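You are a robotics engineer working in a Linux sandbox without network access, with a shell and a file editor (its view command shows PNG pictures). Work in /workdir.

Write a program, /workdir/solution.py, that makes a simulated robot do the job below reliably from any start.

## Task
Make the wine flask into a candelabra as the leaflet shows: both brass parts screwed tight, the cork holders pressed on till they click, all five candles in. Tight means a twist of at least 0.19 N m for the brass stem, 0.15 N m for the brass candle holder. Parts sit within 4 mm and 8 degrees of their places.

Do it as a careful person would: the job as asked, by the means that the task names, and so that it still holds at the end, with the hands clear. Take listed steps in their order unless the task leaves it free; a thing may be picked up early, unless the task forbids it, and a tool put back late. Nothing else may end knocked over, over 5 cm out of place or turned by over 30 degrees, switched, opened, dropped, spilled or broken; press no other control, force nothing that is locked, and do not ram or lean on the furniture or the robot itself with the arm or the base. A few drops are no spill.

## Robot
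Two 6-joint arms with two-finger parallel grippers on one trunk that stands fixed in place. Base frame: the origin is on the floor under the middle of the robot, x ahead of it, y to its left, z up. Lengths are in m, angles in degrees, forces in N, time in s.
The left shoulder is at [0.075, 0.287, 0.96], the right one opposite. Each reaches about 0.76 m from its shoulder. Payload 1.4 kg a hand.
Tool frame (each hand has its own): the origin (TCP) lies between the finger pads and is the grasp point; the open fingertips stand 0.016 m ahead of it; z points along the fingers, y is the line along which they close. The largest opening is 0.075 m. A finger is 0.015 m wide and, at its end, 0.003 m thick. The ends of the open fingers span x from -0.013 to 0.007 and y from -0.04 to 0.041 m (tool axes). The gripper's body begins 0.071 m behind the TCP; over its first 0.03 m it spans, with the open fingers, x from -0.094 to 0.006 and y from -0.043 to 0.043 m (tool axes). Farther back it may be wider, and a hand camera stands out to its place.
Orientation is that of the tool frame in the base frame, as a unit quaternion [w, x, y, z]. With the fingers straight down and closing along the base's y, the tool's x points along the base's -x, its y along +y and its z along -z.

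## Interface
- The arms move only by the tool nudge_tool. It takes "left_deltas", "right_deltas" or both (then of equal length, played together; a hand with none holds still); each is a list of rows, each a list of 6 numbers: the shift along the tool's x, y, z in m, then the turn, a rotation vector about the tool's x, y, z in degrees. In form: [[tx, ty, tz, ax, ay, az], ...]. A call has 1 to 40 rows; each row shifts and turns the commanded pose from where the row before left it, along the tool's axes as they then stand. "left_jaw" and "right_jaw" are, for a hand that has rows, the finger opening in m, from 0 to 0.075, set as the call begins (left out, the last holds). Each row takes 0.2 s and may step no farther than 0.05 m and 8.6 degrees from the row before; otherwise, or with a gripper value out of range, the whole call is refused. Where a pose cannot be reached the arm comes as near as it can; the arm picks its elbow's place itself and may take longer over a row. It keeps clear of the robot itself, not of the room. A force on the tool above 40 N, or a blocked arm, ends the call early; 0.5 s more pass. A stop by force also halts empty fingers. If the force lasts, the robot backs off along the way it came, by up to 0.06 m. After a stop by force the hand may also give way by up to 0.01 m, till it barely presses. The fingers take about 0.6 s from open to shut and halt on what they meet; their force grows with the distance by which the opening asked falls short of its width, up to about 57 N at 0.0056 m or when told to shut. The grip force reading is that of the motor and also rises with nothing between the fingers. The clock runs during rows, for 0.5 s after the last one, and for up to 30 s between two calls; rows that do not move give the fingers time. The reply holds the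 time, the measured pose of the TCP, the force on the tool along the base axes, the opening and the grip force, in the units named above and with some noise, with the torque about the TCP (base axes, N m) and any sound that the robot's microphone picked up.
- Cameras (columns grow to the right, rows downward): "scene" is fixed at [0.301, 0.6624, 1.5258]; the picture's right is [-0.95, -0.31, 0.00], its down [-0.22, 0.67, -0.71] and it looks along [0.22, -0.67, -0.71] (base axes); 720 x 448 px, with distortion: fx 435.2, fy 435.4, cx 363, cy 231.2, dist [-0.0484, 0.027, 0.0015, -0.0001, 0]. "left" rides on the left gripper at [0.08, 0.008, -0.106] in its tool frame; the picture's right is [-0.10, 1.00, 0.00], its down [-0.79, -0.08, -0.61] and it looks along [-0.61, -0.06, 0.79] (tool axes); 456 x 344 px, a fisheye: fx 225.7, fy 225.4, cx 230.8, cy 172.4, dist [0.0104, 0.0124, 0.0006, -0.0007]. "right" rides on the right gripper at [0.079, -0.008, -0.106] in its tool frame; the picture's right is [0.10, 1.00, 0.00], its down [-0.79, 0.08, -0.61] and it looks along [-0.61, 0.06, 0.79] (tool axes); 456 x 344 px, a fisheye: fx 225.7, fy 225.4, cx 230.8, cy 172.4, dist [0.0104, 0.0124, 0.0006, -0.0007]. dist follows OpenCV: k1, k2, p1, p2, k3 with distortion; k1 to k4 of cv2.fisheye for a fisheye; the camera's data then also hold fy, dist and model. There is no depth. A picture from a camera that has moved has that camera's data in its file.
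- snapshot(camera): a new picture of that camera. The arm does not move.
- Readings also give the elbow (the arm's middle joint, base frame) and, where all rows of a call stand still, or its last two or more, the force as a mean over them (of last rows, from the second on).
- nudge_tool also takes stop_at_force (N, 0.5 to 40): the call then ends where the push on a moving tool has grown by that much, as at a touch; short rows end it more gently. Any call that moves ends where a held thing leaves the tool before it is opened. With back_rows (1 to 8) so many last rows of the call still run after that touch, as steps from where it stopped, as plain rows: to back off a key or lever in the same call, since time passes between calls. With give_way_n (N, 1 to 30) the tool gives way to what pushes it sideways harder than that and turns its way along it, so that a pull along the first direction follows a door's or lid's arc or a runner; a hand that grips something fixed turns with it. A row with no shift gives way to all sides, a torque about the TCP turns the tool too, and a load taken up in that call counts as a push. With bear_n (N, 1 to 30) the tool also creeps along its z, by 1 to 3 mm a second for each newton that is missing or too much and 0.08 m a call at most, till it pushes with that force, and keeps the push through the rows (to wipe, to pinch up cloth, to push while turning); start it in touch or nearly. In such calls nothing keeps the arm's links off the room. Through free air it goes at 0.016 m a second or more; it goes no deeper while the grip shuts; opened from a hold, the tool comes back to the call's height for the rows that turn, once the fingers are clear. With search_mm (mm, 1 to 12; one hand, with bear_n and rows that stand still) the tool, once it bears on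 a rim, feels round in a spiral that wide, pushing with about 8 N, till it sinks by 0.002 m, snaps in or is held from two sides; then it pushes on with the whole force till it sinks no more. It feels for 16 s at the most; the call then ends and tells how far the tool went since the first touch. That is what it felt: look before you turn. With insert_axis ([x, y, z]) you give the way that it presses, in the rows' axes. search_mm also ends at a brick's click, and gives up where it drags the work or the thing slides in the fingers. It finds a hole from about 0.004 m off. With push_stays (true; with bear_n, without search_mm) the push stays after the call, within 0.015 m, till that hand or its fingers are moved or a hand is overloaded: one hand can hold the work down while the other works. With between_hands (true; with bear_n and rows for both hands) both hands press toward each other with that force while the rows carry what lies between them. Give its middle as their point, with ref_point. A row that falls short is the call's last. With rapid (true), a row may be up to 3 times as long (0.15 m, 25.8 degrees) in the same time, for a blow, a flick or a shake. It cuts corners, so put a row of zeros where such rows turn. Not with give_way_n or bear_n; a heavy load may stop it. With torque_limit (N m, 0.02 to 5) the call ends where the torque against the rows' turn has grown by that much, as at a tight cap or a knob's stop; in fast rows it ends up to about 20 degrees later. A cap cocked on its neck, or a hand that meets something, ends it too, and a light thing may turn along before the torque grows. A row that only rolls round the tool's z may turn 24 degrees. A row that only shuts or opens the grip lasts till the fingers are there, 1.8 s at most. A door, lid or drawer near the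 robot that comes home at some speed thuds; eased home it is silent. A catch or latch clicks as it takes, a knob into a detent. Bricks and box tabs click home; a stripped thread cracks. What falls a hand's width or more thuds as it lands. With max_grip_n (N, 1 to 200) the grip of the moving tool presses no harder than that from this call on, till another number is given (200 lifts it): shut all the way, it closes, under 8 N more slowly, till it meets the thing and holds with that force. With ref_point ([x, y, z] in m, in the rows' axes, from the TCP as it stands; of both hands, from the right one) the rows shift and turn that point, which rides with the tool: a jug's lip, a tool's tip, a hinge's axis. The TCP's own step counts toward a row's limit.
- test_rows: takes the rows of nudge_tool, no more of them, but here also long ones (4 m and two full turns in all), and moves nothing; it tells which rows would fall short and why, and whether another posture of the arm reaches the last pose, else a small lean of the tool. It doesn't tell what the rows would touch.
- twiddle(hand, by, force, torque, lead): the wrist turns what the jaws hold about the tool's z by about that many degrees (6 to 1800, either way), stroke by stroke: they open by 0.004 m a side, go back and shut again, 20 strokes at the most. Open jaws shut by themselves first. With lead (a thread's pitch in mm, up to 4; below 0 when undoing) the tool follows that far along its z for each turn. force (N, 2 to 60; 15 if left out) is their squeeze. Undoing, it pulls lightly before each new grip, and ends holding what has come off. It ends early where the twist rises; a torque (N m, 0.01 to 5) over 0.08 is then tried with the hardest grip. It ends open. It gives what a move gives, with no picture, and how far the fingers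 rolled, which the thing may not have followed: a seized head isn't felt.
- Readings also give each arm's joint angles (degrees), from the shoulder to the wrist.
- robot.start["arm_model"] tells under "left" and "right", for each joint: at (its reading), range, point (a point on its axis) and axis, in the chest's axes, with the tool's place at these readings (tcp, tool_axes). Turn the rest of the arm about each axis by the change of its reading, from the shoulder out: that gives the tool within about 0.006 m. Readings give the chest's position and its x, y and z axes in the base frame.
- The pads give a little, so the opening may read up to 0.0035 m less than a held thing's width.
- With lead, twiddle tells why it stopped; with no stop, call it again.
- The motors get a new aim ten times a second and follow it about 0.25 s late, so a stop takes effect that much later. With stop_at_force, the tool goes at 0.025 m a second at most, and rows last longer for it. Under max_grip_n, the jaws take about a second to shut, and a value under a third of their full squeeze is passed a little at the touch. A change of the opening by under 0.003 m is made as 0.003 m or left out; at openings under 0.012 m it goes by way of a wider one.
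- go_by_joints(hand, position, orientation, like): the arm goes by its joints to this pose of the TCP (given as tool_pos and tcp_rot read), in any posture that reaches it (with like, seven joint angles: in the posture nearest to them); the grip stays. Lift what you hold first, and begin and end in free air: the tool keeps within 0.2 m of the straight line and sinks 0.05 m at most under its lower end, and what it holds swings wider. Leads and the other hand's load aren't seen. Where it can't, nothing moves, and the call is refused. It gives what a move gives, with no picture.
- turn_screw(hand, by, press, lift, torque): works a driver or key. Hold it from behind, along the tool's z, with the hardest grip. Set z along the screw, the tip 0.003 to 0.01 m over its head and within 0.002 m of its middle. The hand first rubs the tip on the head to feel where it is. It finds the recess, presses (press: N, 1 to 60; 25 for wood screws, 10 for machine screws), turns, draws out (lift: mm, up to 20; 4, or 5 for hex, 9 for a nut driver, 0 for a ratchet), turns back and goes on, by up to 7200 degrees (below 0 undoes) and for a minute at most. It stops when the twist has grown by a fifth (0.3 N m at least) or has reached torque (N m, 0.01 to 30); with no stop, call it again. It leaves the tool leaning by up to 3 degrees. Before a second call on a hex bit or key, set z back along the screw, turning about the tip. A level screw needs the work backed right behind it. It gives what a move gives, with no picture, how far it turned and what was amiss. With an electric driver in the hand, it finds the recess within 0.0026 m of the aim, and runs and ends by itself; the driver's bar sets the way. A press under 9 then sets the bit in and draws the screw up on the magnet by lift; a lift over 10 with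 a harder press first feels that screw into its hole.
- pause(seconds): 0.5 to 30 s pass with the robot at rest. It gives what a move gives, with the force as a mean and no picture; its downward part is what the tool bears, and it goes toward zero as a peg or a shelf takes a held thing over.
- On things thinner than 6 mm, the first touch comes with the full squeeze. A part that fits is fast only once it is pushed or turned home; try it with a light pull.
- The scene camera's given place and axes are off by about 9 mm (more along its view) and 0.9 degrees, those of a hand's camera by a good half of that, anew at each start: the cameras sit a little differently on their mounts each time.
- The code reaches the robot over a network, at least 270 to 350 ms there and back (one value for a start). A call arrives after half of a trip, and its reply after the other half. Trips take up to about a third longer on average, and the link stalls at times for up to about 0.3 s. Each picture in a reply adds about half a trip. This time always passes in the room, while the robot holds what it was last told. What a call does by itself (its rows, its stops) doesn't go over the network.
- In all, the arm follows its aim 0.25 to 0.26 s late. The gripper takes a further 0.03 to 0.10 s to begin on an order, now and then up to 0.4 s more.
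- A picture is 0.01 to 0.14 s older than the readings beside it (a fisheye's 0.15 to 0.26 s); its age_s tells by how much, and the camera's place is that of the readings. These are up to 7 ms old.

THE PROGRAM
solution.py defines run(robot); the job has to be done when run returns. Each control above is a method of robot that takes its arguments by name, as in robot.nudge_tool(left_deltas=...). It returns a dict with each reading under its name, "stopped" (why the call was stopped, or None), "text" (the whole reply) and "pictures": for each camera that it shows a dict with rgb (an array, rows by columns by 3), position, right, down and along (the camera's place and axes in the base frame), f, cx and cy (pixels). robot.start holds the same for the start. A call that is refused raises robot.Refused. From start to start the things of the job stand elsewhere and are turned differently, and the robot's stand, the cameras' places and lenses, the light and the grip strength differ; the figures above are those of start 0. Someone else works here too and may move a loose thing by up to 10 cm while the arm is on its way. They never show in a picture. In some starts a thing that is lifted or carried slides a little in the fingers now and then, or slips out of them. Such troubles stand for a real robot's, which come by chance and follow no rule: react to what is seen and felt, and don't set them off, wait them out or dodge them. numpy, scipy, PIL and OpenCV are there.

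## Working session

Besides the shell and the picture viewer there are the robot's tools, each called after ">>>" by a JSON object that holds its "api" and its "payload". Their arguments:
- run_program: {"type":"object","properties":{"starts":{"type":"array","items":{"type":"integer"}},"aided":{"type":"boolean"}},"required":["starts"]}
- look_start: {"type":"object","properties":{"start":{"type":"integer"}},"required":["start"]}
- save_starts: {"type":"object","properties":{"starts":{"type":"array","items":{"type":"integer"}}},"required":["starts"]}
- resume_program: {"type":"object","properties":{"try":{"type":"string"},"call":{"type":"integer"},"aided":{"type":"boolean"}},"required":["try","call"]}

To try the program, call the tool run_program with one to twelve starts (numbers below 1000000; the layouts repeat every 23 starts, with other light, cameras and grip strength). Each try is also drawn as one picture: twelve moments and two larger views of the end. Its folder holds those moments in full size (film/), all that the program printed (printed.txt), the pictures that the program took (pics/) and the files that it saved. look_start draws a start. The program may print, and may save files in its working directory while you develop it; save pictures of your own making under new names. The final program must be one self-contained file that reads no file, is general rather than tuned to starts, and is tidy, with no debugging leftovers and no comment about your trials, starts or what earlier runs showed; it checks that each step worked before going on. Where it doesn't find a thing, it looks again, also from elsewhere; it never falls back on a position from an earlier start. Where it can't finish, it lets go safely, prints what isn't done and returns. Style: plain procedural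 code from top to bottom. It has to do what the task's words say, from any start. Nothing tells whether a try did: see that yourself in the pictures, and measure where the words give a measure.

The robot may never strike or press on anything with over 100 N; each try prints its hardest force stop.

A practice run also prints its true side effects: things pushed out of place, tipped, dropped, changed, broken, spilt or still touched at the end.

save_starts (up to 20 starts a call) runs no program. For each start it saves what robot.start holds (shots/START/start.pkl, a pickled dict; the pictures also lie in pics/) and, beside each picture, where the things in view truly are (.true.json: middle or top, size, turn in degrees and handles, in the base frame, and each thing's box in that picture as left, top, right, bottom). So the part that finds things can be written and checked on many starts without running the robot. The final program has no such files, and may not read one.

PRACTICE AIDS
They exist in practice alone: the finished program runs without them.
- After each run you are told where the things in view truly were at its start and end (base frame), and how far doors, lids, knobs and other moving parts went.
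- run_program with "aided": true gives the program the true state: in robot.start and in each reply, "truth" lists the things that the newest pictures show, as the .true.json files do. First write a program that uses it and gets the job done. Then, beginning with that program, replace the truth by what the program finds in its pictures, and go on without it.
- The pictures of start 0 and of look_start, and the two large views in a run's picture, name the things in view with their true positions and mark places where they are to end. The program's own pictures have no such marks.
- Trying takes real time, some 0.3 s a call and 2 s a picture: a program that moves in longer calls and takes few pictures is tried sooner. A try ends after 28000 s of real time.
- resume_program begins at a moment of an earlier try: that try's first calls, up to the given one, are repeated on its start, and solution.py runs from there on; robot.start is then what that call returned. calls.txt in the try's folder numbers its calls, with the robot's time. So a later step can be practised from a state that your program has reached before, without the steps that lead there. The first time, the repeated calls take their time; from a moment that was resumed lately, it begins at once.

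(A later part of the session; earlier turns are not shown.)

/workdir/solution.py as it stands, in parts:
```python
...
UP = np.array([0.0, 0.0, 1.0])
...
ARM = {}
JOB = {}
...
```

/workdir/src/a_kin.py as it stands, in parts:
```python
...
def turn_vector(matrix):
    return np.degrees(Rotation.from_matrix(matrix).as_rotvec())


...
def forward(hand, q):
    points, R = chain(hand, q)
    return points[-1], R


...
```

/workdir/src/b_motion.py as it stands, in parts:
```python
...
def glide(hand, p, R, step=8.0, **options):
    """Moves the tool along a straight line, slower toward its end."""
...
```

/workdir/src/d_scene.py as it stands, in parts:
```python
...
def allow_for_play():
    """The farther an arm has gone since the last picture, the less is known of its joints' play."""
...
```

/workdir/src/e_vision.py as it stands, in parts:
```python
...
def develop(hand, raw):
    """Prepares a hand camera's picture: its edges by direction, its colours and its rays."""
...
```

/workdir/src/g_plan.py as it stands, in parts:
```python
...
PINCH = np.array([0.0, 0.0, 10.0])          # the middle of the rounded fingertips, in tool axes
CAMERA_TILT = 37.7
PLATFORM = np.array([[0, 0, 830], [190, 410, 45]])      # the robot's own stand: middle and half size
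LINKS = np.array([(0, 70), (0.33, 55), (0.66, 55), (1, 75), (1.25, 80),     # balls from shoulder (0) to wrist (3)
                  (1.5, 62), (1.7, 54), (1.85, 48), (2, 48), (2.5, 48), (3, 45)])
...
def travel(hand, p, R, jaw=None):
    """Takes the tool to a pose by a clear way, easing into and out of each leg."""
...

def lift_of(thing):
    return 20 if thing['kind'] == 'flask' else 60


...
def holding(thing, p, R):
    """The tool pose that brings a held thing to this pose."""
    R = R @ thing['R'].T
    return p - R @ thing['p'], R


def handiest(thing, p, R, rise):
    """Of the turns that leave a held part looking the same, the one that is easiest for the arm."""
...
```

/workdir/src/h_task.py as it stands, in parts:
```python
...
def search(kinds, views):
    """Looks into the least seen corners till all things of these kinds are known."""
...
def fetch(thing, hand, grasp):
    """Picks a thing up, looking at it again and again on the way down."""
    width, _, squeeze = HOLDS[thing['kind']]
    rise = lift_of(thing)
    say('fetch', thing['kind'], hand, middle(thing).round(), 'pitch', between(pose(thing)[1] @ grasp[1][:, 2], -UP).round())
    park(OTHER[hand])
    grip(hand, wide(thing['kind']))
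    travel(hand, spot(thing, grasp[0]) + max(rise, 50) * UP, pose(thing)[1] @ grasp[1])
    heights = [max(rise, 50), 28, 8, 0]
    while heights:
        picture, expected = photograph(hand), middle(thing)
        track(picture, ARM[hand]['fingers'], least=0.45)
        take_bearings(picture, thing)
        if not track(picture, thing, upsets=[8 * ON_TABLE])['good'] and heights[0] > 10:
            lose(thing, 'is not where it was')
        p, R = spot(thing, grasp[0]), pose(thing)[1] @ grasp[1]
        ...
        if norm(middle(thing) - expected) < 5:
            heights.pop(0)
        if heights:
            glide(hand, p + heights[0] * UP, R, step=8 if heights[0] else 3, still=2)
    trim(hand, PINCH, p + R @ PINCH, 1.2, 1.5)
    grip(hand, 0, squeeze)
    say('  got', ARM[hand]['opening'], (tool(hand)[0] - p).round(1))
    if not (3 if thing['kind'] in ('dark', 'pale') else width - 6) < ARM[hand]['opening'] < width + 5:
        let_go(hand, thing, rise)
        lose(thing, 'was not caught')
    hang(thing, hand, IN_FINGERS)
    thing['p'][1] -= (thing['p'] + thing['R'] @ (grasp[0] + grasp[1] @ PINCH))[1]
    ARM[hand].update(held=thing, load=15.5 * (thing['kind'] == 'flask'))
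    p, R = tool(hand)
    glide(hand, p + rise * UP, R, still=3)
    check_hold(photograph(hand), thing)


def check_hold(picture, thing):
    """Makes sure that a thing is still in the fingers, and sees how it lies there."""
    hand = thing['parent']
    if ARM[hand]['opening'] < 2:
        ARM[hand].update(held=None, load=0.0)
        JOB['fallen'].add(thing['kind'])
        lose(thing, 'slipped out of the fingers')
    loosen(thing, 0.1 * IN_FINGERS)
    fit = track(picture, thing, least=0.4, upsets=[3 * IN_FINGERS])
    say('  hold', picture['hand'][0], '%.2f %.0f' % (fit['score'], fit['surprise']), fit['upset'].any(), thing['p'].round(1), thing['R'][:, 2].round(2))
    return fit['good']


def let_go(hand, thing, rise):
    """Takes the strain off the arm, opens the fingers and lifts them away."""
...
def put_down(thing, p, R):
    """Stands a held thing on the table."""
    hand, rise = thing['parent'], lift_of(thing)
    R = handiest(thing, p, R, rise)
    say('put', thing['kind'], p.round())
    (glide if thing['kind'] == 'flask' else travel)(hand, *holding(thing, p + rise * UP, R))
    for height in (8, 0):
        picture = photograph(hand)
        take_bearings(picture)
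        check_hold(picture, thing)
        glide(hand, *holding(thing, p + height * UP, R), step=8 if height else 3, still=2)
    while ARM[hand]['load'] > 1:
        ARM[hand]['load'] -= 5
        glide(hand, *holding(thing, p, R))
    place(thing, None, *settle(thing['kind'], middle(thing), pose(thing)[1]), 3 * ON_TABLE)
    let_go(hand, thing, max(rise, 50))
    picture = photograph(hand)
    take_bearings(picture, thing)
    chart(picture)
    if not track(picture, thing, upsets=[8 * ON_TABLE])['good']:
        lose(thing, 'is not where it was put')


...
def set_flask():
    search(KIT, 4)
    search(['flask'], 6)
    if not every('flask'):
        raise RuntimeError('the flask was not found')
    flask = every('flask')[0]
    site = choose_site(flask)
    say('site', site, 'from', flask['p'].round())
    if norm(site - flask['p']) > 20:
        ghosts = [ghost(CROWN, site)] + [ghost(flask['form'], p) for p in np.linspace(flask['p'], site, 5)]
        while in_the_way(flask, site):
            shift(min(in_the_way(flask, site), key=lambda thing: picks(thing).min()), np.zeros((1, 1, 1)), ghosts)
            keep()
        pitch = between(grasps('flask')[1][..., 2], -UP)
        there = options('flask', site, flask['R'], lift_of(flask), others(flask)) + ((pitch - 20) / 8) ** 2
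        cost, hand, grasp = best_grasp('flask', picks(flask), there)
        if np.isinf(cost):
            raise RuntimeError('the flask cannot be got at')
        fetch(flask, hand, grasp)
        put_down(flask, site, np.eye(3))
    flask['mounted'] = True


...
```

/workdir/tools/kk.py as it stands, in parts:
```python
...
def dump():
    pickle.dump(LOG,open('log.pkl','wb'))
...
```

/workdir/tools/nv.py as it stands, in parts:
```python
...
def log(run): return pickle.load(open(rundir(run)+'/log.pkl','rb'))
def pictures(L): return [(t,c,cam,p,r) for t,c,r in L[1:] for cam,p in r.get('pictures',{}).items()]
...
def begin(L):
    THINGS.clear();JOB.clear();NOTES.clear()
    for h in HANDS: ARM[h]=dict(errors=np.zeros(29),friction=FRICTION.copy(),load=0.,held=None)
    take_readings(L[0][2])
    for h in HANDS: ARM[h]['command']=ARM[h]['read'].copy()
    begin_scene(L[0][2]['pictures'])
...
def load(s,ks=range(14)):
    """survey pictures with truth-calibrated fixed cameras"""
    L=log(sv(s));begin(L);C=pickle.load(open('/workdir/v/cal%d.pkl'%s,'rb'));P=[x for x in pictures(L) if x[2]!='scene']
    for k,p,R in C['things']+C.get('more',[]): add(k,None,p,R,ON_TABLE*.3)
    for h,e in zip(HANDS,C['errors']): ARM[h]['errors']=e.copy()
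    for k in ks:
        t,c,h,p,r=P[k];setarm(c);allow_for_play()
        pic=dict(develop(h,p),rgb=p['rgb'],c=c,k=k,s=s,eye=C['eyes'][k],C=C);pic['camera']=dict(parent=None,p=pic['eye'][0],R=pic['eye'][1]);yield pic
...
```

```bash
cd /workdir && cat > tools/ed.py <<'E'
def sub(f,a,b,n=None):
    import glob
    f=glob.glob('/workdir/src/%s_*'%f)[0] if len(f)==1 else f
    s=open(f).read();assert a in s,(f,a);assert n is not None or s.count(a)==1,(f,a,s.count(a));open(f,'w').write(s.replace(a,b))
def fun(f,name,new):
    import glob,re
    f=glob.glob('/workdir/src/%s_*'%f)[0];s=open(f).read()
    m=re.search(r'^def %s\(.*?(?=^\S|\Z)'%name,s,re.S|re.M);assert m,name
    open(f,'w').write(s[:m.start()]+(new.strip('\n')+'\n\n\n' if new else '')+s[m.end():])
E
./py - <<'E'
from ed import *
fun('g','lift_of','')
sub('g','lift_of(thing)','LIFT')
sub('g',"CAMERA_TILT = 37.7\n","CAMERA_TILT = 37.7\nLIFT = 50\n")
sub('h',"    rise = lift_of(thing)\n","")
sub('h',"max(rise, 50)","LIFT",0)
sub('h',"let_go(hand, thing, rise)\n        lose","let_go(hand, thing, LIFT)\n        lose")
sub('h',"    glide(hand, p + rise * UP, R, still=3)\n    check_hold","    glide(hand, p + (20 if thing['kind'] == 'flask' else LIFT) * UP, R, still=3)\n    check_hold")
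sub('h',"""    hand, rise = thing['parent'], lift_of(thing)
    R = handiest(thing, p, R, rise)
""","""    hand = thing['parent']
    R = handiest(thing, p, R, LIFT)
""")
sub('h',"""    (glide if thing['kind'] == 'flask' else travel)(hand, *holding(thing, p + rise * UP, R))
""","""    if thing['kind'] == 'flask':
        glide(hand, *holding(thing, p + 20 * UP, R), still=3)
    else:
        travel(hand, *holding(thing, p + LIFT * UP, R))
""")
sub('h',"lift_of(thing)","LIFT");sub('h',"lift_of(flask)","LIFT")
E
./py tools/dry.py "[0]" v | tail -n +10
```

```text
7 fetch dish left [516. -18. 744.] pitch 40.00
8 put dish [460. 195. 740.]
9 shift dish 8.12 12
9 fetch dish right [469. -93. 744.] pitch 35.00
9 put dish [ 405. -165.  740.]
10 fetch flask right [ 575. -153.  841.] pitch 30.00
10 put flask [400.   0. 740.]
10 STEP lay out
11 shift holder 5.56 12
11 fetch holder left [581.  24. 754.] pitch 40.00
11 put holder [555. 355. 740.]
14 STEP stem
14 bring stem 5.63
14 fetch stem right [ 410. -234.  758.] pitch 10.00
15   watch 3.66 199.00
15 STEP screw stem
15 screw stem left 35 [  4. -91.]
15 STEP pan
15 bring pan 2.71
15 fetch pan right [ 500. -325.  745.] pitch 40.00
16   watch 4.04 217.00
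16 STEP dark
17 shift dark 21.35 12
17 fetch dark left [687. 229. 753.] pitch 45.00
17 put dark [545. -80. 740.]
17 bring dark 4.38
17 fetch dark right [545. -80. 753.] pitch 40.00
17   watch 3.69 193.00
18 STEP pale
18 bring pale 4.23
18 fetch pale left [489. 313. 753.] pitch 35.00
20   watch 3.92 210.00
20 STEP bead
20 bring bead 2.90
20 fetch bead left [590. 220. 752.] pitch 40.00
22 slow route 2.22 True
23   watch 3.65 194.00
23 STEP dish
23 bring dish 2.89
23 fetch dish left [532. 199. 744.] pitch 40.00
24   watch 4.03 212.00
25 STEP holder
25 bring holder 2.50
25 fetch holder left [555. 355. 754.] pitch 40.00
25   watch 3.90 201.00
25 STEP screw holder
25 screw holder left 35 [  4. -91.]
26 STEP cross
26 STEP dish
26 bring dish 3.20
26 fetch dish left [574.  96. 744.] pitch 35.00
29   watch 3.88 207.00
29 STEP dish
29 bring dish 3.18
29 fetch dish left [460. 195. 745.] pitch 35.00
30   watch 4.27 231.00
30 STEP dish
31 bring dish 3.29
31 fetch dish right [ 405. -165.  745.] pitch 35.00
31   watch 4.20 218.00
31 STEP dish
32 bring dish 3.35
32 fetch dish left [444. 112. 744.] pitch 45.00
34 slow route 2.35 True
35   watch 4.03 228.00
35 STEP cork
36 bring cork 2.97
36 fetch cork right [ 512. -260.  754.] pitch 40.00
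36   watch 3.89 200.00
36 STEP cork
37 bring cork 3.21
37 fetch cork right [ 397. -373.  754.] pitch 40.00
40 slow route 2.73 True
40   watch 3.78 203.00
40 STEP cork
40 bring cork 3.60
40 fetch cork right [ 670. -508.  754.] pitch 45.00
41   watch 4.28 236.00
41 STEP cork
45 TROUBLE cork the cork cannot be got at
49 TROUBLE cork the cork cannot be got at
53 TROUBLE cork the cork cannot be got at
57 TROUBLE cork the cork cannot be got at
0 FAIL cork cpu 57 robot 1557 ['[400.   0. 740.] from [ 575. -153.  740.]'] shifts bead pan dish dish holder dark {'TROUBLE cork the cork cannot be got at'} slow 3
```

```bash
cd /workdir && cat > src/z_dev.py <<'E'


# ================================================================ development harness
import pickle as _pickle, time as _time, traceback as _tb, types as _types, zlib as _zlib, os as _os
np.set_printoptions(precision=2, suppress=True, linewidth=250, legacy='1.25')
_LOG = []
_OUT = []
_NOTES = []
_DEV = dict(calls=0, pics=0, kept={}, t=0, extra=[])
_RESUME = None


def say(*a):
    _OUT.append('[%d|%d] ' % (_DEV['calls'], _DEV['pics']) + ' '.join(('%.2f' % x if isinstance(x, float) else str(x)) for x in a))


def keep():
    job = {k: v for k, v in JOB.items() if k != 'robot'}
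    forms = [t.pop('form') for t in THINGS]
    _DEV['kept'][_DEV['calls']] = _zlib.compress(_pickle.dumps((ARM, job, THINGS)), 1)
    for t, f in zip(THINGS, forms):
        t['form'] = f
    _OUT.append('[%d] kept' % _DEV['calls']) if False else None


def note(picture, thing, fit):
    if 'pixels' in fit:
        _NOTES.append(dict({k: fit[k] for k in ('score', 'colour', 'shown', 'surprise', 'good', 'change', 'p', 'R') if k in fit}, pic=_DEV['pics'],
                           kind=(thing or fit)['kind'], pixels=(fit['pixels'] * 32).astype(np.int16)))


def resume(robot):
    if not _RESUME:
        return False
    q = np.delete(robot.start['left_joint angles'], 2), np.delete(robot.start['right_joint angles'], 2)
    for folder, call in _RESUME:
        arm, job, things = _pickle.loads(_zlib.decompress(_pickle.load(open('/workdir/runs/%s/kept.pkl' % folder, 'rb'))[call]))
        if abs(arm['left']['read'] - q[0]).max() + abs(arm['right']['read'] - q[1]).max() < 2:
            break
    else:
        raise ValueError('no such state')
    ARM.update(arm)
    JOB.update(job, robot=robot)
    THINGS[:] = things
    for t in THINGS:
        t['form'] = SHAPES[t['kind']]
    _DEV['calls'] = call
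    return True


_run = run


def run(robot):
    cv2.setNumThreads(1)
    proxy = _types.SimpleNamespace(start=robot.start, Refused=robot.Refused)

    def slim(r):
        return dict(r, pictures={c: {k: v for k, v in p.items() if k != 'rgb'} for c, p in r.get('pictures', {}).items()})
    _LOG.append(('start', {}, slim(robot.start)))

    def wrapped(name):
        def call(**k):
            if _os.path.exists('/workdir/v/STOP'):
                raise ValueError('stopped from outside')
            r = getattr(robot, name)(**k)
            _DEV['calls'] += 1
            _DEV['t'] = r.get('t')
            state = {h: {key: np.copy(a.get(key, a['read'])) for key in ('command', 'read', 'errors', 'opening')} for h, a in ARM.items()}
            entry = dict(arm=state, call=_DEV['calls'])
            if name == 'snapshot':
                _DEV['pics'] += 1
                things = [dict({k: t[k] for k in ('number', 'kind', 'p', 'R', 'at', 'mounted')}, parent=t['parent']['number'] if isinstance(t['parent'], dict) else t['parent']) for t in THINGS]
                entry.update(pic=_DEV['pics'], things=_pickle.dumps((things, {h: (a['camera']['p'], a['camera']['R']) for h, a in ARM.items()})))
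            _LOG.append((name, entry, slim(r)))
            extra = [x for x in r.get('text', '').split('\n') if not x.startswith(('t:', 'left_', 'right_', 'chest', 'left joints', 'right joints'))]
            if extra and name != 'snapshot':
                say('TEXT', str(extra)[:300])
            return r
        return call
    for name in ('nudge_tool', 'snapshot', 'pause', 'test_rows', 'twiddle', 'go_by_joints'):
        setattr(proxy, name, wrapped(name))
    t0 = _time.time()
    try:
        _run(proxy)
    except Exception:
        say(_tb.format_exc())
        print('EXC', _tb.format_exc()[-120:])
    finally:
        keep()
        say('real', _time.time() - t0, 'cpu', _time.process_time(), 'robot', _DEV['t'])
        _pickle.dump(_LOG, open('log.pkl', 'wb'))
        _pickle.dump(_NOTES, open('notes.pkl', 'wb'))
        _pickle.dump(_DEV['kept'], open('kept.pkl', 'wb'))
        open('say.txt', 'w').write('\n'.join(_OUT) + '\n')
E
cat > b.sh <<'E'
#!/bin/bash
# development build; optional arguments: folder:call ... to resume from
cd /workdir; cat src/[a-y]_*.py $EXTRA src/z_dev.py > solution.py
if [ -n "$1" ]; then python3 - "$@" <<'P' >> solution.py
import sys
print('_RESUME =',[(a.split(':')[0],int(a.split(':')[1])) for a in sys.argv[1:]])
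P
fi
python3 -B -c "import solution"
E
./b.sh; ls runs/029_start12/pics | head -8; free -m
```

```text
000_left.json
000_left.png
000_right.json
000_right.png
000_scene.json
000_scene.png
007_left.json
007_left.png
               total        used        free      shared  buff/cache   available
Mem:            3984         360        3412          13         435        3624
Swap:              0           0           0
```

>>> {"api": "run_program", "payload": {"starts": [0,1,3,5], "aided": true}}

```text
start 0: the program ran to its end; ended at 18 s after 6 calls; force stops 0; side effects: none; picture: runs/031_start0/film.png
truly, at the start (base frame, m): copper drip pan middle [0.374, -0.107, 0.745], turned -138.0 degrees; wooden bead middle [0.416, 0.035, 0.752], turned 34.0 degrees; dark arm middle [0.676, 0.232, 0.753], turned 75.0 degrees; pale arm middle [0.478, 0.315, 0.753], turned -13.0 degrees; tin drip dish middle [0.434, 0.115, 0.744], turned -112.0 degrees; red candle middle [0.588, -0.328, 0.787], turned -126.0 degrees; tin drip dish middle [0.565, 0.098, 0.744], turned -101.0 degrees; red candle middle [0.567, -0.357, 0.787], turned -126.0 degrees; tin drip dish middle [0.507, -0.015, 0.744], turned 17.0 degrees; red candle middle [0.545, -0.386, 0.787], turned -126.0 degrees; tin drip dish middle [0.522, 0.201, 0.744], turned 104.0 degrees; red candle middle [0.524, -0.415, 0.787], turned -126.0 degrees; tin drip dish middle [0.46, -0.09, 0.744], turned 11.0 degrees; white candle middle [0.503, -0.444, 0.787], turned -126.0 degrees; brass stem middle [0.401, -0.23, 0.758], turned -12.0 degrees; brass candle holder middle [0.571, 0.027, 0.754], turned -132.0 degrees
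truly, at the end (base frame, m): copper drip pan middle [0.374, -0.107, 0.745], turned -138.0 degrees; wooden bead middle [0.416, 0.035, 0.752], turned 34.0 degrees; dark arm middle [0.676, 0.232, 0.753], turned 75.0 degrees; pale arm middle [0.478, 0.315, 0.753], turned -13.0 degrees; tin drip dish middle [0.434, 0.115, 0.744], turned -112.0 degrees; red candle middle [0.588, -0.328, 0.787], turned -126.0 degrees; tin drip dish middle [0.565, 0.098, 0.744], turned -101.0 degrees; red candle middle [0.567, -0.357, 0.787], turned -126.0 degrees; tin drip dish middle [0.507, -0.015, 0.744], turned 17.0 degrees; red candle middle [0.545, -0.386, 0.787], turned -126.0 degrees; tin drip dish middle [0.522, 0.201, 0.744], turned 104.0 degrees; red candle middle [0.524, -0.415, 0.787], turned -126.0 degrees; tin drip dish middle [0.46, -0.09, 0.744], turned 11.0 degrees; white candle middle [0.503, -0.444, 0.787], turned -126.0 degrees; brass stem middle [0.401, -0.23, 0.758], turned -12.0 degrees; brass candle holder middle [0.571, 0.027, 0.754], turned -132.0 degrees
EXC d + '_joint angles'], float), 2)
                           ~~~~~^^^^^^^^^^^^^^^^^^^^^^^^
KeyError: 'left_joint angles'

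start 1: the program ran to its end; ended at 17 s after 6 calls; force stops 0; side effects: none; picture: runs/031_start1/film.png
truly, at the start (base frame, m): copper drip pan middle [0.545, -0.048, 0.745], turned 90.0 degrees; wooden bead middle [0.461, 0.108, 0.752], turned 103.0 degrees; dark arm middle [0.305, 0.485, 0.753], turned 175.0 degrees; pale arm middle [0.382, 0.259, 0.753], turned 81.0 degrees; tin drip dish middle [0.283, 0.382, 0.744], turned -84.0 degrees; red candle middle [0.541, -0.267, 0.787], turned -78.0 degrees; tin drip dish middle [0.291, 0.193, 0.744], turned 93.0 degrees; red candle middle [0.548, -0.302, 0.787], turned -78.0 degrees; tin drip dish middle [0.225, 0.193, 0.744], turned -1.0 degrees; red candle middle [0.556, -0.337, 0.787], turned -78.0 degrees; tin drip dish middle [0.478, 0.183, 0.744], turned 167.0 degrees; red candle middle [0.563, -0.372, 0.787], turned -78.0 degrees; tin drip dish middle [0.232, 0.108, 0.744], turned -26.0 degrees; white candle middle [0.571, -0.408, 0.787], turned -78.0 degrees; brass stem middle [0.3, 0.065, 0.758], turned 109.0 degrees; brass candle holder middle [0.395, -0.477, 0.754], turned 169.0 degrees
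truly, at the end (base frame, m): copper drip pan middle [0.545, -0.048, 0.745], turned 90.0 degrees; wooden bead middle [0.461, 0.108, 0.752], turned 103.0 degrees; dark arm middle [0.305, 0.485, 0.753], turned 175.0 degrees; pale arm middle [0.382, 0.259, 0.753], turned 81.0 degrees; tin drip dish middle [0.283, 0.382, 0.744], turned -84.0 degrees; red candle middle [0.541, -0.267, 0.787], turned -78.0 degrees; tin drip dish middle [0.291, 0.193, 0.744], turned 93.0 degrees; red candle middle [0.548, -0.302, 0.787], turned -78.0 degrees; tin drip dish middle [0.225, 0.193, 0.744], turned -1.0 degrees; red candle middle [0.556, -0.337, 0.787], turned -78.0 degrees; tin drip dish middle [0.478, 0.183, 0.744], turned 167.0 degrees; red candle middle [0.563, -0.372, 0.787], turned -78.0 degrees; tin drip dish middle [0.232, 0.108, 0.744], turned -26.0 degrees; white candle middle [0.571, -0.408, 0.787], turned -78.0 degrees; brass stem middle [0.3, 0.065, 0.758], turned 109.0 degrees; brass candle holder middle [0.395, -0.477, 0.754], turned 169.0 degrees
EXC d + '_joint angles'], float), 2)
                           ~~~~~^^^^^^^^^^^^^^^^^^^^^^^^
KeyError: 'left_joint angles'

start 3: the program ran to its end; ended at 18 s after 6 calls; force stops 0; side effects: none; picture: runs/031_start3/film.png
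truly, at the start (base frame, m): copper drip pan middle [0.627, 0.11, 0.745], turned -133.0 degrees; wooden bead middle [0.314, 0.143, 0.752], turned 3.0 degrees; dark arm middle [0.428, 0.388, 0.753], turned -7.0 degrees; pale arm middle [0.426, 0.162, 0.753], turned 89.0 degrees; tin drip dish middle [0.358, 0.269, 0.744], turned 82.0 degrees; red candle middle [0.458, -0.242, 0.787], turned -73.0 degrees; tin drip dish middle [0.622, 0.396, 0.744], turned -29.0 degrees; red candle middle [0.469, -0.276, 0.787], turned -73.0 degrees; tin drip dish middle [0.287, 0.247, 0.744], turned 151.0 degrees; red candle middle [0.479, -0.311, 0.787], turned -73.0 degrees; tin drip dish middle [0.242, 0.338, 0.744], turned -126.0 degrees; red candle middle [0.49, -0.345, 0.787], turned -73.0 degrees; tin drip dish middle [0.317, 0.064, 0.744], turned 103.0 degrees; white candle middle [0.501, -0.38, 0.787], turned -73.0 degrees; brass stem middle [0.337, -0.231, 0.758], turned 70.0 degrees; brass candle holder middle [0.315, -0.074, 0.754], turned -104.0 degrees
truly, at the end (base frame, m): copper drip pan middle [0.627, 0.11, 0.745], turned -133.0 degrees; wooden bead middle [0.314, 0.143, 0.752], turned 3.0 degrees; dark arm middle [0.428, 0.388, 0.753], turned -7.0 degrees; pale arm middle [0.426, 0.162, 0.753], turned 89.0 degrees; tin drip dish middle [0.358, 0.269, 0.744], turned 82.0 degrees; red candle middle [0.458, -0.242, 0.787], turned -73.0 degrees; tin drip dish middle [0.622, 0.396, 0.744], turned -29.0 degrees; red candle middle [0.469, -0.276, 0.787], turned -73.0 degrees; tin drip dish middle [0.287, 0.247, 0.744], turned 151.0 degrees; red candle middle [0.479, -0.311, 0.787], turned -73.0 degrees; tin drip dish middle [0.242, 0.338, 0.744], turned -126.0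 degrees; red candle middle [0.49, -0.345, 0.787], turned -73.0 degrees; tin drip dish middle [0.317, 0.064, 0.744], turned 103.0 degrees; white candle middle [0.501, -0.38, 0.787], turned -73.0 degrees; brass stem middle [0.337, -0.231, 0.758], turned 70.0 degrees; brass candle holder middle [0.315, -0.074, 0.754], turned -104.0 degrees
EXC d + '_joint angles'], float), 2)
                           ~~~~~^^^^^^^^^^^^^^^^^^^^^^^^
KeyError: 'left_joint angles'

start 5: the program ran to its end; ended at 20 s after 6 calls; force stops 0; side effects: none; picture: runs/031_start5/film.png
truly, at the start (base frame, m): copper drip pan middle [0.353, 0.166, 0.745], turned -1.0 degrees; wooden bead middle [0.273, 0.033, 0.752], turned 114.0 degrees; dark arm middle [0.493, 0.103, 0.753], turned 96.0 degrees; pale arm middle [0.43, 0.111, 0.753], turned 96.0 degrees; tin drip dish middle [0.343, 0.066, 0.744], turned 25.0 degrees; red candle middle [0.445, -0.383, 0.787], turned -102.0 degrees; tin drip dish middle [0.342, 0.254, 0.744], turned -74.0 degrees; red candle middle [0.437, -0.419, 0.787], turned -102.0 degrees; tin drip dish middle [0.362, -0.039, 0.744], turned 49.0 degrees; red candle middle [0.43, -0.454, 0.787], turned -102.0 degrees; tin drip dish middle [0.261, -0.092, 0.744], turned 130.0 degrees; red candle middle [0.422, -0.489, 0.787], turned -102.0 degrees; tin drip dish middle [0.24, 0.156, 0.744], turned -168.0 degrees; white candle middle [0.414, -0.524, 0.787], turned -102.0 degrees; brass stem middle [0.223, 0.245, 0.758], turned -105.0 degrees; brass candle holder middle [0.332, -0.461, 0.754], turned -108.0 degrees
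truly, at the end (base frame, m): copper drip pan middle [0.353, 0.166, 0.745], turned -1.0 degrees; wooden bead middle [0.273, 0.033, 0.752], turned 114.0 degrees; dark arm middle [0.493, 0.103, 0.753], turned 96.0 degrees; pale arm middle [0.43, 0.111, 0.753], turned 96.0 degrees; tin drip dish middle [0.343, 0.066, 0.744], turned 25.0 degrees; red candle middle [0.445, -0.383, 0.787], turned -102.0 degrees; tin drip dish middle [0.342, 0.254, 0.744], turned -74.0 degrees; red candle middle [0.437, -0.419, 0.787], turned -102.0 degrees; tin drip dish middle [0.362, -0.039, 0.744], turned 49.0 degrees; red candle middle [0.43, -0.454, 0.787], turned -102.0 degrees; tin drip dish middle [0.261, -0.092, 0.744], turned 130.0 degrees; red candle middle [0.422, -0.489, 0.787], turned -102.0 degrees; tin drip dish middle [0.24, 0.156, 0.744], turned -168.0 degrees; white candle middle [0.414, -0.524, 0.787], turned -102.0 degrees; brass stem middle [0.223, 0.245, 0.758], turned -105.0 degrees; brass candle holder middle [0.332, -0.461, 0.754], turned -108.0 degrees
EXC d + '_joint angles'], float), 2)
                           ~~~~~^^^^^^^^^^^^^^^^^^^^^^^^
KeyError: 'left_joint angles'
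```

```bash
cd /workdir && cat runs/029_start12/pics/007_left.json | tr -d ' \n'; ./py - <<'E'
from nv import *
L=log('29_12');begin(L)
h='left';cam=ARM[h]['camera']
for t,c,hh,p,r in pictures(L):
    if hh!=h: continue
    q=c['arm'][h]['read'];P,R=forward(h,q)
    axes=Rotation.from_matrix(np.c_[p['right'],p['down'],p['along']]).as_matrix()
    print(P+R@cam['p']-np.array(p['position'])*1e3,turn_vector(R@cam['R']@axes.T))
print({k:v for k,v in p.items() if k!='rgb'},r.keys())
E
```

```text
{"position":[0.2204,0.4081,1.109],"right":[0.1021,0.9946,-0.0158],"down":[0.7953,-0.0721,0.602],"along":[0.5976,-0.074,-0.7983],"f":225.7,"cx":230.8,"cy":172.4,"fy":225.4,"dist":[0.0104,0.0124,0.0006,-0.0007],"model":"fisheye","age_s":0.236}[-0.24  0.25  0.08] [-0.03 -0.06 -0.03]
[-0.16  0.07 -0.3 ] [-0.04 -0.02  0.  ]
[-0.07  0.06 -0.3 ] [ 0.02 -0.07 -0.01]
[ 0.09  0.17 -0.09] [-0.07  0.01  0.07]
[-0.01  0.37 -0.17] [-0.01  0.   -0.01]
[-0.35  0.04 -0.14] [-0.06 -0.01 -0.06]
[-0.01  0.13  0.01] [-0.06  0.01 -0.02]
{'position': array([-0.  ,  1.01,  1.67]), 'right': array([-0.89, -0.45,  0.  ]), 'down': array([-0.29,  0.56, -0.78]), 'along': array([ 0.35, -0.69, -0.63]), 'f': 581.0, 'cx': 363.0, 'cy': 231.2, 'fy': 581.3, 'dist': array([-0.05,  0.03,  0.  , -0.  ,  0.  ]), 'model': 'radial', 'age_s': 0.05} dict_keys(['stopped', 'text', 'taken', 'truth', 'pictures'])
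```

```bash
cd /workdir && ./py - <<'E'
from ed import *
fun('e','photograph','''
def photograph(hand):
    allow_for_play()
    return develop(hand, JOB['robot'].snapshot(camera=hand)['pictures'][hand])
''')
E
./b.sh
```

```text
(no output)
```

>>> {"api": "run_program", "payload": {"starts": [0,3], "aided": true}}

```text
start 0: the program ran to its end; ended at 3548 s after 2242 calls; force stops 0; side effects: wc bead on the floor; wc dish5 is still touched; picture: runs/032_start0/film.png
truly, at the start (base frame, m): copper drip pan middle [0.374, -0.107, 0.745], turned -138.0 degrees; wooden bead middle [0.416, 0.035, 0.752], turned 34.0 degrees; dark arm middle [0.676, 0.232, 0.753], turned 75.0 degrees; pale arm middle [0.478, 0.315, 0.753], turned -13.0 degrees; tin drip dish middle [0.434, 0.115, 0.744], turned -112.0 degrees; red candle middle [0.588, -0.328, 0.787], turned -126.0 degrees; tin drip dish middle [0.565, 0.098, 0.744], turned -101.0 degrees; red candle middle [0.567, -0.357, 0.787], turned -126.0 degrees; tin drip dish middle [0.507, -0.015, 0.744], turned 17.0 degrees; red candle middle [0.545, -0.386, 0.787], turned -126.0 degrees; tin drip dish middle [0.522, 0.201, 0.744], turned 104.0 degrees; red candle middle [0.524, -0.415, 0.787], turned -126.0 degrees; tin drip dish middle [0.46, -0.09, 0.744], turned 11.0 degrees; white candle middle [0.503, -0.444, 0.787], turned -126.0 degrees; brass stem middle [0.401, -0.23, 0.758], turned -12.0 degrees; brass candle holder middle [0.571, 0.027, 0.754], turned -132.0 degrees
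truly, at the end (base frame, m): copper drip pan middle [0.389, 0.121, 0.745], turned 126.0 degrees; dark arm middle [0.597, 0.18, 0.749], turned -161.0 degrees; pale arm middle [0.359, 0.127, 0.761], turned -28.0 degrees; tin drip dish middle [0.439, 0.115, 0.744], turned -110.0 degrees; red candle middle [0.588, -0.328, 0.787], turned -126.0 degrees; tin drip dish middle [0.567, 0.097, 0.744], turned -101.0 degrees; red candle middle [0.567, -0.357, 0.787], turned -126.0 degrees; tin drip dish middle [0.524, 0.373, 0.744], turned 53.0 degrees; red candle middle [0.545, -0.386, 0.787], turned -126.0 degrees; tin drip dish middle [1.039, 0.648, 0.759], turned 41.0 degrees; red candle middle [0.524, -0.415, 0.787], turned -126.0 degrees; tin drip dish middle [0.38, -0.006, 1.014], turned 21.0 degrees; white candle middle [0.503, -0.444, 0.787], turned -126.0 degrees; brass stem middle [0.388, -0.025, 0.965], turned -74.0 degrees; brass candle holder middle [0.565, -0.243, 0.754], turned -172.0 degrees; cork candle holder middle [0.728, -0.118, 0.754], turned 88.0 degrees
EXC ^^^^^^^^^^^^^^^^^^^^^^^^^^^
  File "solution.py", line 1638, in attempt
    raise RuntimeError(step)
RuntimeError: dish

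start 3: the program ran to its end; ended at 2607 s after 1679 calls; force stops 0; side effects: wc centre is still touched; picture: runs/032_start3/film.png
truly, at the start (base frame, m): copper drip pan middle [0.627, 0.11, 0.745], turned -133.0 degrees; wooden bead middle [0.314, 0.143, 0.752], turned 3.0 degrees; dark arm middle [0.428, 0.388, 0.753], turned -7.0 degrees; pale arm middle [0.426, 0.162, 0.753], turned 89.0 degrees; tin drip dish middle [0.358, 0.269, 0.744], turned 82.0 degrees; red candle middle [0.458, -0.242, 0.787], turned -73.0 degrees; tin drip dish middle [0.622, 0.396, 0.744], turned -29.0 degrees; red candle middle [0.469, -0.276, 0.787], turned -73.0 degrees; tin drip dish middle [0.287, 0.247, 0.744], turned 151.0 degrees; red candle middle [0.479, -0.311, 0.787], turned -73.0 degrees; tin drip dish middle [0.242, 0.338, 0.744], turned -126.0 degrees; red candle middle [0.49, -0.345, 0.787], turned -73.0 degrees; tin drip dish middle [0.317, 0.064, 0.744], turned 103.0 degrees; white candle middle [0.501, -0.38, 0.787], turned -73.0 degrees; brass stem middle [0.337, -0.231, 0.758], turned 70.0 degrees; brass candle holder middle [0.315, -0.074, 0.754], turned -104.0 degrees
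truly, at the end (base frame, m): copper drip pan middle [0.627, 0.11, 0.745], turned -133.0 degrees; wooden bead middle [0.314, 0.143, 0.752], turned 3.0 degrees; dark arm middle [0.428, 0.388, 0.753], turned -7.0 degrees; pale arm middle [0.426, 0.162, 0.753], turned 89.0 degrees; tin drip dish middle [0.358, 0.269, 0.744], turned 82.0 degrees; red candle middle [0.458, -0.242, 0.787], turned -73.0 degrees; tin drip dish middle [0.622, 0.396, 0.744], turned -29.0 degrees; red candle middle [0.469, -0.276, 0.787], turned -73.0 degrees; tin drip dish middle [0.287, 0.247, 0.744], turned 151.0 degrees; red candle middle [0.479, -0.311, 0.787], turned -73.0 degrees; tin drip dish middle [0.242, 0.338, 0.744], turned -126.0 degrees; red candle middle [0.49, -0.345, 0.787], turned -73.0 degrees; tin drip dish middle [0.317, 0.064, 0.744], turned 103.0 degrees; brass stem middle [0.337, -0.231, 0.758], turned 70.0 degrees; brass candle holder middle [0.411, -0.008, 0.974], turned -71.0 degrees; cork candle holder middle [0.355, -0.134, 0.754], turned -77.0 degrees
EXC ^^^^^^^^^^^^^^^^^^^^^^^^^^^
  File "solution.py", line 1638, in attempt
    raise RuntimeError(step)
RuntimeError: stem
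```

```bash
cd /workdir; wc runs/032*/say.txt; tail -qn1 runs/032*/say.txt; grep -v "hold [lr]\|  line" runs/032_start0/say.txt | head -120 | cut -c1-170
```

```text
  1005  12164  68053 runs/032_start0/say.txt
   725   9405  50665 runs/032_start3/say.txt
  1730  21569 118718 total
[2242|657] real 3167.51 cpu 155.24 robot 3547.50
[1679|477] real 2680.59 cpu 84.77 robot 2606.80
[34|10] STEP flask
[34|10] search ['cork'] [ 615. -395.  740.]
[37|11] search ['cork'] [ 730. -135.  740.]
[37|11] search ['cork'] [695. 430. 740.]
[40|12] search ['cork'] [ 670. -180.  740.]
[43|13] site [400.   0. 740.] from [ 575. -153.  740.]
[43|13] shift bead 5.89 12
[43|13] fetch bead left [425.  33. 752.] pitch 35.00
[46|14]   at 50 [ 1.6  2.5 50.8] moved [0.3 0.2 0. ]
[48|15]   at 28 [ 0.1 -0.3 28.7] moved [0. 0. 0.]
[50|16]   at 8 [0.  1.3 8.6] moved [ 0.1  0.  -0. ]
[52|17]   at 0 [0.2 0.4 0.6] moved [-0.  0.  0.]
[53|17]   got 23.50 [0.5 0.2 0.4]
[55|18] put bead [465. 195. 740.]
[64|21] shift pan 7.54 12
[64|21] fetch pan right [ 383. -109.  745.] pitch 35.00
[68|22]   at 50 [-3.9 -1.9 48.8] moved [ 0.1 -0.2 -0. ]
[70|23]   at 28 [-2.   0.  27.7] moved [ 0.  -0.1 -0. ]
[72|24]   at 8 [-1.6  0.3  7.8] moved [-0.1 -0.  -0. ]
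[74|25]   at 0 [-0.5  0.4  0.3] moved [-0. -0. -0.]
[75|25]   got 56.00 [-0.4 -0.  -0.5]
[77|26] put pan [ 465. -320.  740.]
[86|29] shift dish 7.98 12
[86|29] fetch dish left [517. -17. 744.] pitch 40.00
[90|30]   at 50 [ 0.5 -2.1 55. ] moved [-0.1 -0.  -0. ]
[92|31]   at 28 [ 0.5 -0.5 28.7] moved [-0. -0. -0.]
[94|32]   at 8 [ 0.2 -0.8  9.1] moved [ 0. -0. -0.]
[96|33]   at 0 [-0.7  0.  -0.5] moved [ 0.  0. -0.]
[97|33]   got 42.30 [ 1.1 -0.7  0.4]
[99|34] put dish [535. 375. 740.]
[108|37] shift dish 7.80 12
[108|37] fetch dish right [470. -92. 745.] pitch 35.00
[112|38]   at 50 [ 0.9  0.6 54.7] moved [-0. -0. -0.]
[114|39]   at 28 [ 1.4  0.8 29.5] moved [ 0.  0. -0.]
[116|40]   at 8 [-0.4  0.4  7.8] moved [0. 0. 0.]
[118|41]   at 0 [-1.1 -0.   0.7] moved [0. 0. 0.]
[119|41]   got 42.30 [-0.3 -1.  -0.5]
[121|42] put dish [ 445. -175.  740.]
[130|45] fetch flask right [ 577. -152.  841.] pitch 30.00
[133|46]   at 50 [-1.6  0.6 51. ] moved [0. 0. 0.]
[135|47]   at 28 [-3.1 -0.1 25.3] moved [ 0. -0.  0.]
[137|48]   at 8 [-0.1  0.7 12.6] moved [-0.  0.  0.]
[139|49]   at 0 [-0.6  0.2 -5. ] moved [0. 0. 0.]
[143|49]   got 31.60 [ 0.6 -1.6  1.2]
[145|50] put flask [400.   0. 740.]
[158|53] STEP lay out
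[158|53] shift holder 5.62 12
[158|53] fetch holder right [583.  25. 754.] pitch 40.00
[161|54]   at 50 [ 1.8 -1.7 47.9] moved [0. 0. 0.]
[163|55]   at 28 [-1.6 -3.3 23. ] moved [-0. -0. -0.]
[165|56]   at 8 [-1.6 -0.6  6.4] moved [ 0.  0. -0.]
[167|57]   at 0 [-0.7  0.  -0.1] moved [ 0. -0. -0.]
[168|57]   got 27.30 [-0.2  0.4 -0.1]
[170|58] put holder [ 580. -245.  740.]
[179|61] STEP stem
[179|61] bring stem 5.68
[179|61] fetch stem right [ 413. -233.  758.] pitch 10.00
[182|62]   at 50 [-2.9  0.7 47.2] moved [-0. -0. -0.]
[184|63]   at 28 [-2.8  1.1 24.5] moved [ 0.  0. -0.]
[186|64]   at 8 [-0.7  1.5  7.4] moved [ 0.  0. -0.]
[188|65]   at 0 [-1.8  1.7  0.4] moved [ 0. -0. -0.]
[190|65]   got 35.40 [-0.4 -0.3 -0.4]
[193|66]   watch 3.79 174.00
[221|76]   DIP stem 0 [ 0.1  1.2 -8.1] [ 0.1  0.4  0.4 -1.8 -0.4  0.3]
[222|76]   down [0.4 1.4 2.4]
[226|77]   ON stem l 0.67 False [-0.   0.   0.2] 0.40
[227|78]   ON stem r 0.69 False [-0.  -0.1  0.3] 0.60
[227|78] STEP screw stem
[227|78] screw stem left 35 [  3. -92.]
[244|80]   stroke 0 [0.06 0.15 0.08 0.06] [  0.2  -0.1 189. ] [391.6  -4.  740. ] 34.90 [-0.7  0.4 -2.6]
[253|81]   stroke 1 [0.07 0.03 0.   0.14] [  0.3  -0.2 188.1] [391.5  -4.  740. ] 35.20 [ 0.1  0.7 -1.3]
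[262|82]   stroke 2 [0.1  0.15 0.13 0.07] [  0.3  -0.2 187.4] [391.4  -4.1 740. ] 35.20 [ 0.2  1.2 -0.6]
[271|83]   stroke 3 [0.13 0.13 0.08 0.14] [  0.3  -0.2 186.7] [391.6  -4.1 740. ] 35.10 [-0.4  0.1 -0.2]
[280|84]   stroke 4 [0.08 0.11 0.06 0.21] [  0.4  -0.3 185.7] [391.4  -4.  740. ] 34.80 [ 0.   0.9 -0.1]
[289|85]   stroke 5 [0.12 0.13 0.46 0.59] [  0.4  -0.3 185. ] [391.3  -4.1 740. ] 34.40 [7.2 8.8 0.1]
[298|86]   stroke 6 [0.74 0.66 0.36 0.36] [  0.4  -0.3 185. ] [391.3  -4.1 740. ] 34.40 [  5.1 -12.8  -0.9]
[301|86] STEP pan
[301|86] bring pan 2.80
[301|86] fetch pan right [ 463. -320.  745.] pitch 40.00
[305|87]   at 50 [-4.2  1.  49.5] moved [ 0.  -0.1 -0. ]
[307|88]   at 28 [-0.5  1.7 28.2] moved [-0. -0. -0.]
[309|89]   at 8 [-1.5  1.7  7.8] moved [-0. -0. -0.]
[311|90]   at 0 [-1.8  2.  -1.3] moved [-0.  0. -0.]
[314|90]   got 55.80 [ 0.7 -1.1  0. ]
[317|91]   watch 4.18 219.00
[346|101]   DIP pan 0 [2.  2.9 0.5] [-0.2  2.2  0.2 -0.6 -0.8  0.2]
[393|115]   DIP pan 1 [ 3.6  4.4 -0.5] [-0.3  2.2  0.6 -0.5  0.4  0.4]
[439|129]   DIP pan 2 [ 1.6  1.4 -0.8] [-0.3  2.3  0.4 -0.3  0.5 -0.2]
[477|141]   DIP pan 3 [ 3.8  2.5 -1.1] [-0.2  2.3  0.5  0.1  0.4 -0.1]
[540|157]   DIP pan 4 [ 1.3  3.5 -0.7] [-0.3  2.   0.5 -0.5 -0.8 -0.2]
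[558|165]   DIP pan 5 [ 3.   2.1 -1.4] [-0.3  2.3  0.5  0.   0.7 -0.1]
[622|181]   DIP pan 6 [ 4.   6.6 -1.4] [-0.   1.9 -0.2 -0.4 -0.7  0.2]
[657|193]   DIP pan 7 [ 3.5  1.4 -1.2] [0.  2.  0.4 0.  0.6 0.4]
[658|193] TROUBLE pan the pan does not go on
[659|193]   watch 3.93 210.00
[694|205]   DIP pan 0 [ 1.2  1.1 -0.9] [ 0.1  2.2  0.4 -0.1  0.6 -0.2]
[715|213]   DIP pan 1 [ 2.5  2.6 -4.4] [-0.1  1.7  0.4 -0.6  0.5 -0.2]
[737|221]   DIP pan 2 [ 3.   1.9 -5.1] [-0.   1.4  0.4 -1.1  0.8 -0.2]
[767|231]   DIP pan 3 [ 3.7  1.4 -5.5] [-0.   1.3  0.4 -1.   0.6 -0.2]
[804|243]   DIP pan 4 [-0.8  0.9 -4.9] [-0.2  1.7  0.4  0.3  0.6  0.2]
[805|243]   down [ 7.4 14.4  9.1]
[807|243] TEXT ['heard: thud']
[809|244]   ON pan l 0.22 True [0. 0. 0.] 0.00
[810|245]   ON pan r 0.28 False [0. 0. 0.] 0.00
[810|245] STEP dark
[810|245] shift dark 22.17 12
[810|245] fetch dark left [688. 233. 753.] pitch 45.00
[814|246]   at 50 [ 4.1 -7.8 62.8] moved [-0.1  0.  -0. ]
[816|247]   at 28 [ 1.2 -0.4 32. ] moved [-0. -0. -0.]
[818|248]   at 8 [-0.2 -0.8  8.2] moved [-0. -0.  0.]
[820|249]   at 0 [ 1.1  0.  -0. ] moved [-0.1 -0.   0. ]
[821|249]   got 4.40 [ 1.6  0.4 -0.1]
[823|250] put dark [595. -45. 740.]
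[832|253] bring dark 5.25
[832|253] fetch dark right [595. -46. 753.] pitch 40.00
[836|254]   at 50 [-0.1  3.3 57.8] moved [-0.3 -0.3 -0. ]
[838|255]   at 28 [-3.3  1.  25.4] moved [ 0.  -0.2 -0. ]
[840|256]   at 8 [-7.2 -0.9  1.8] moved [ 0.  -0.1 -0. ]
[842|257]   at 0 [ 1.9 -0.6  1.1] moved [-0. -0. -0.]
[844|257]   got 16.90 [-0.  -0.3  1.1]
```

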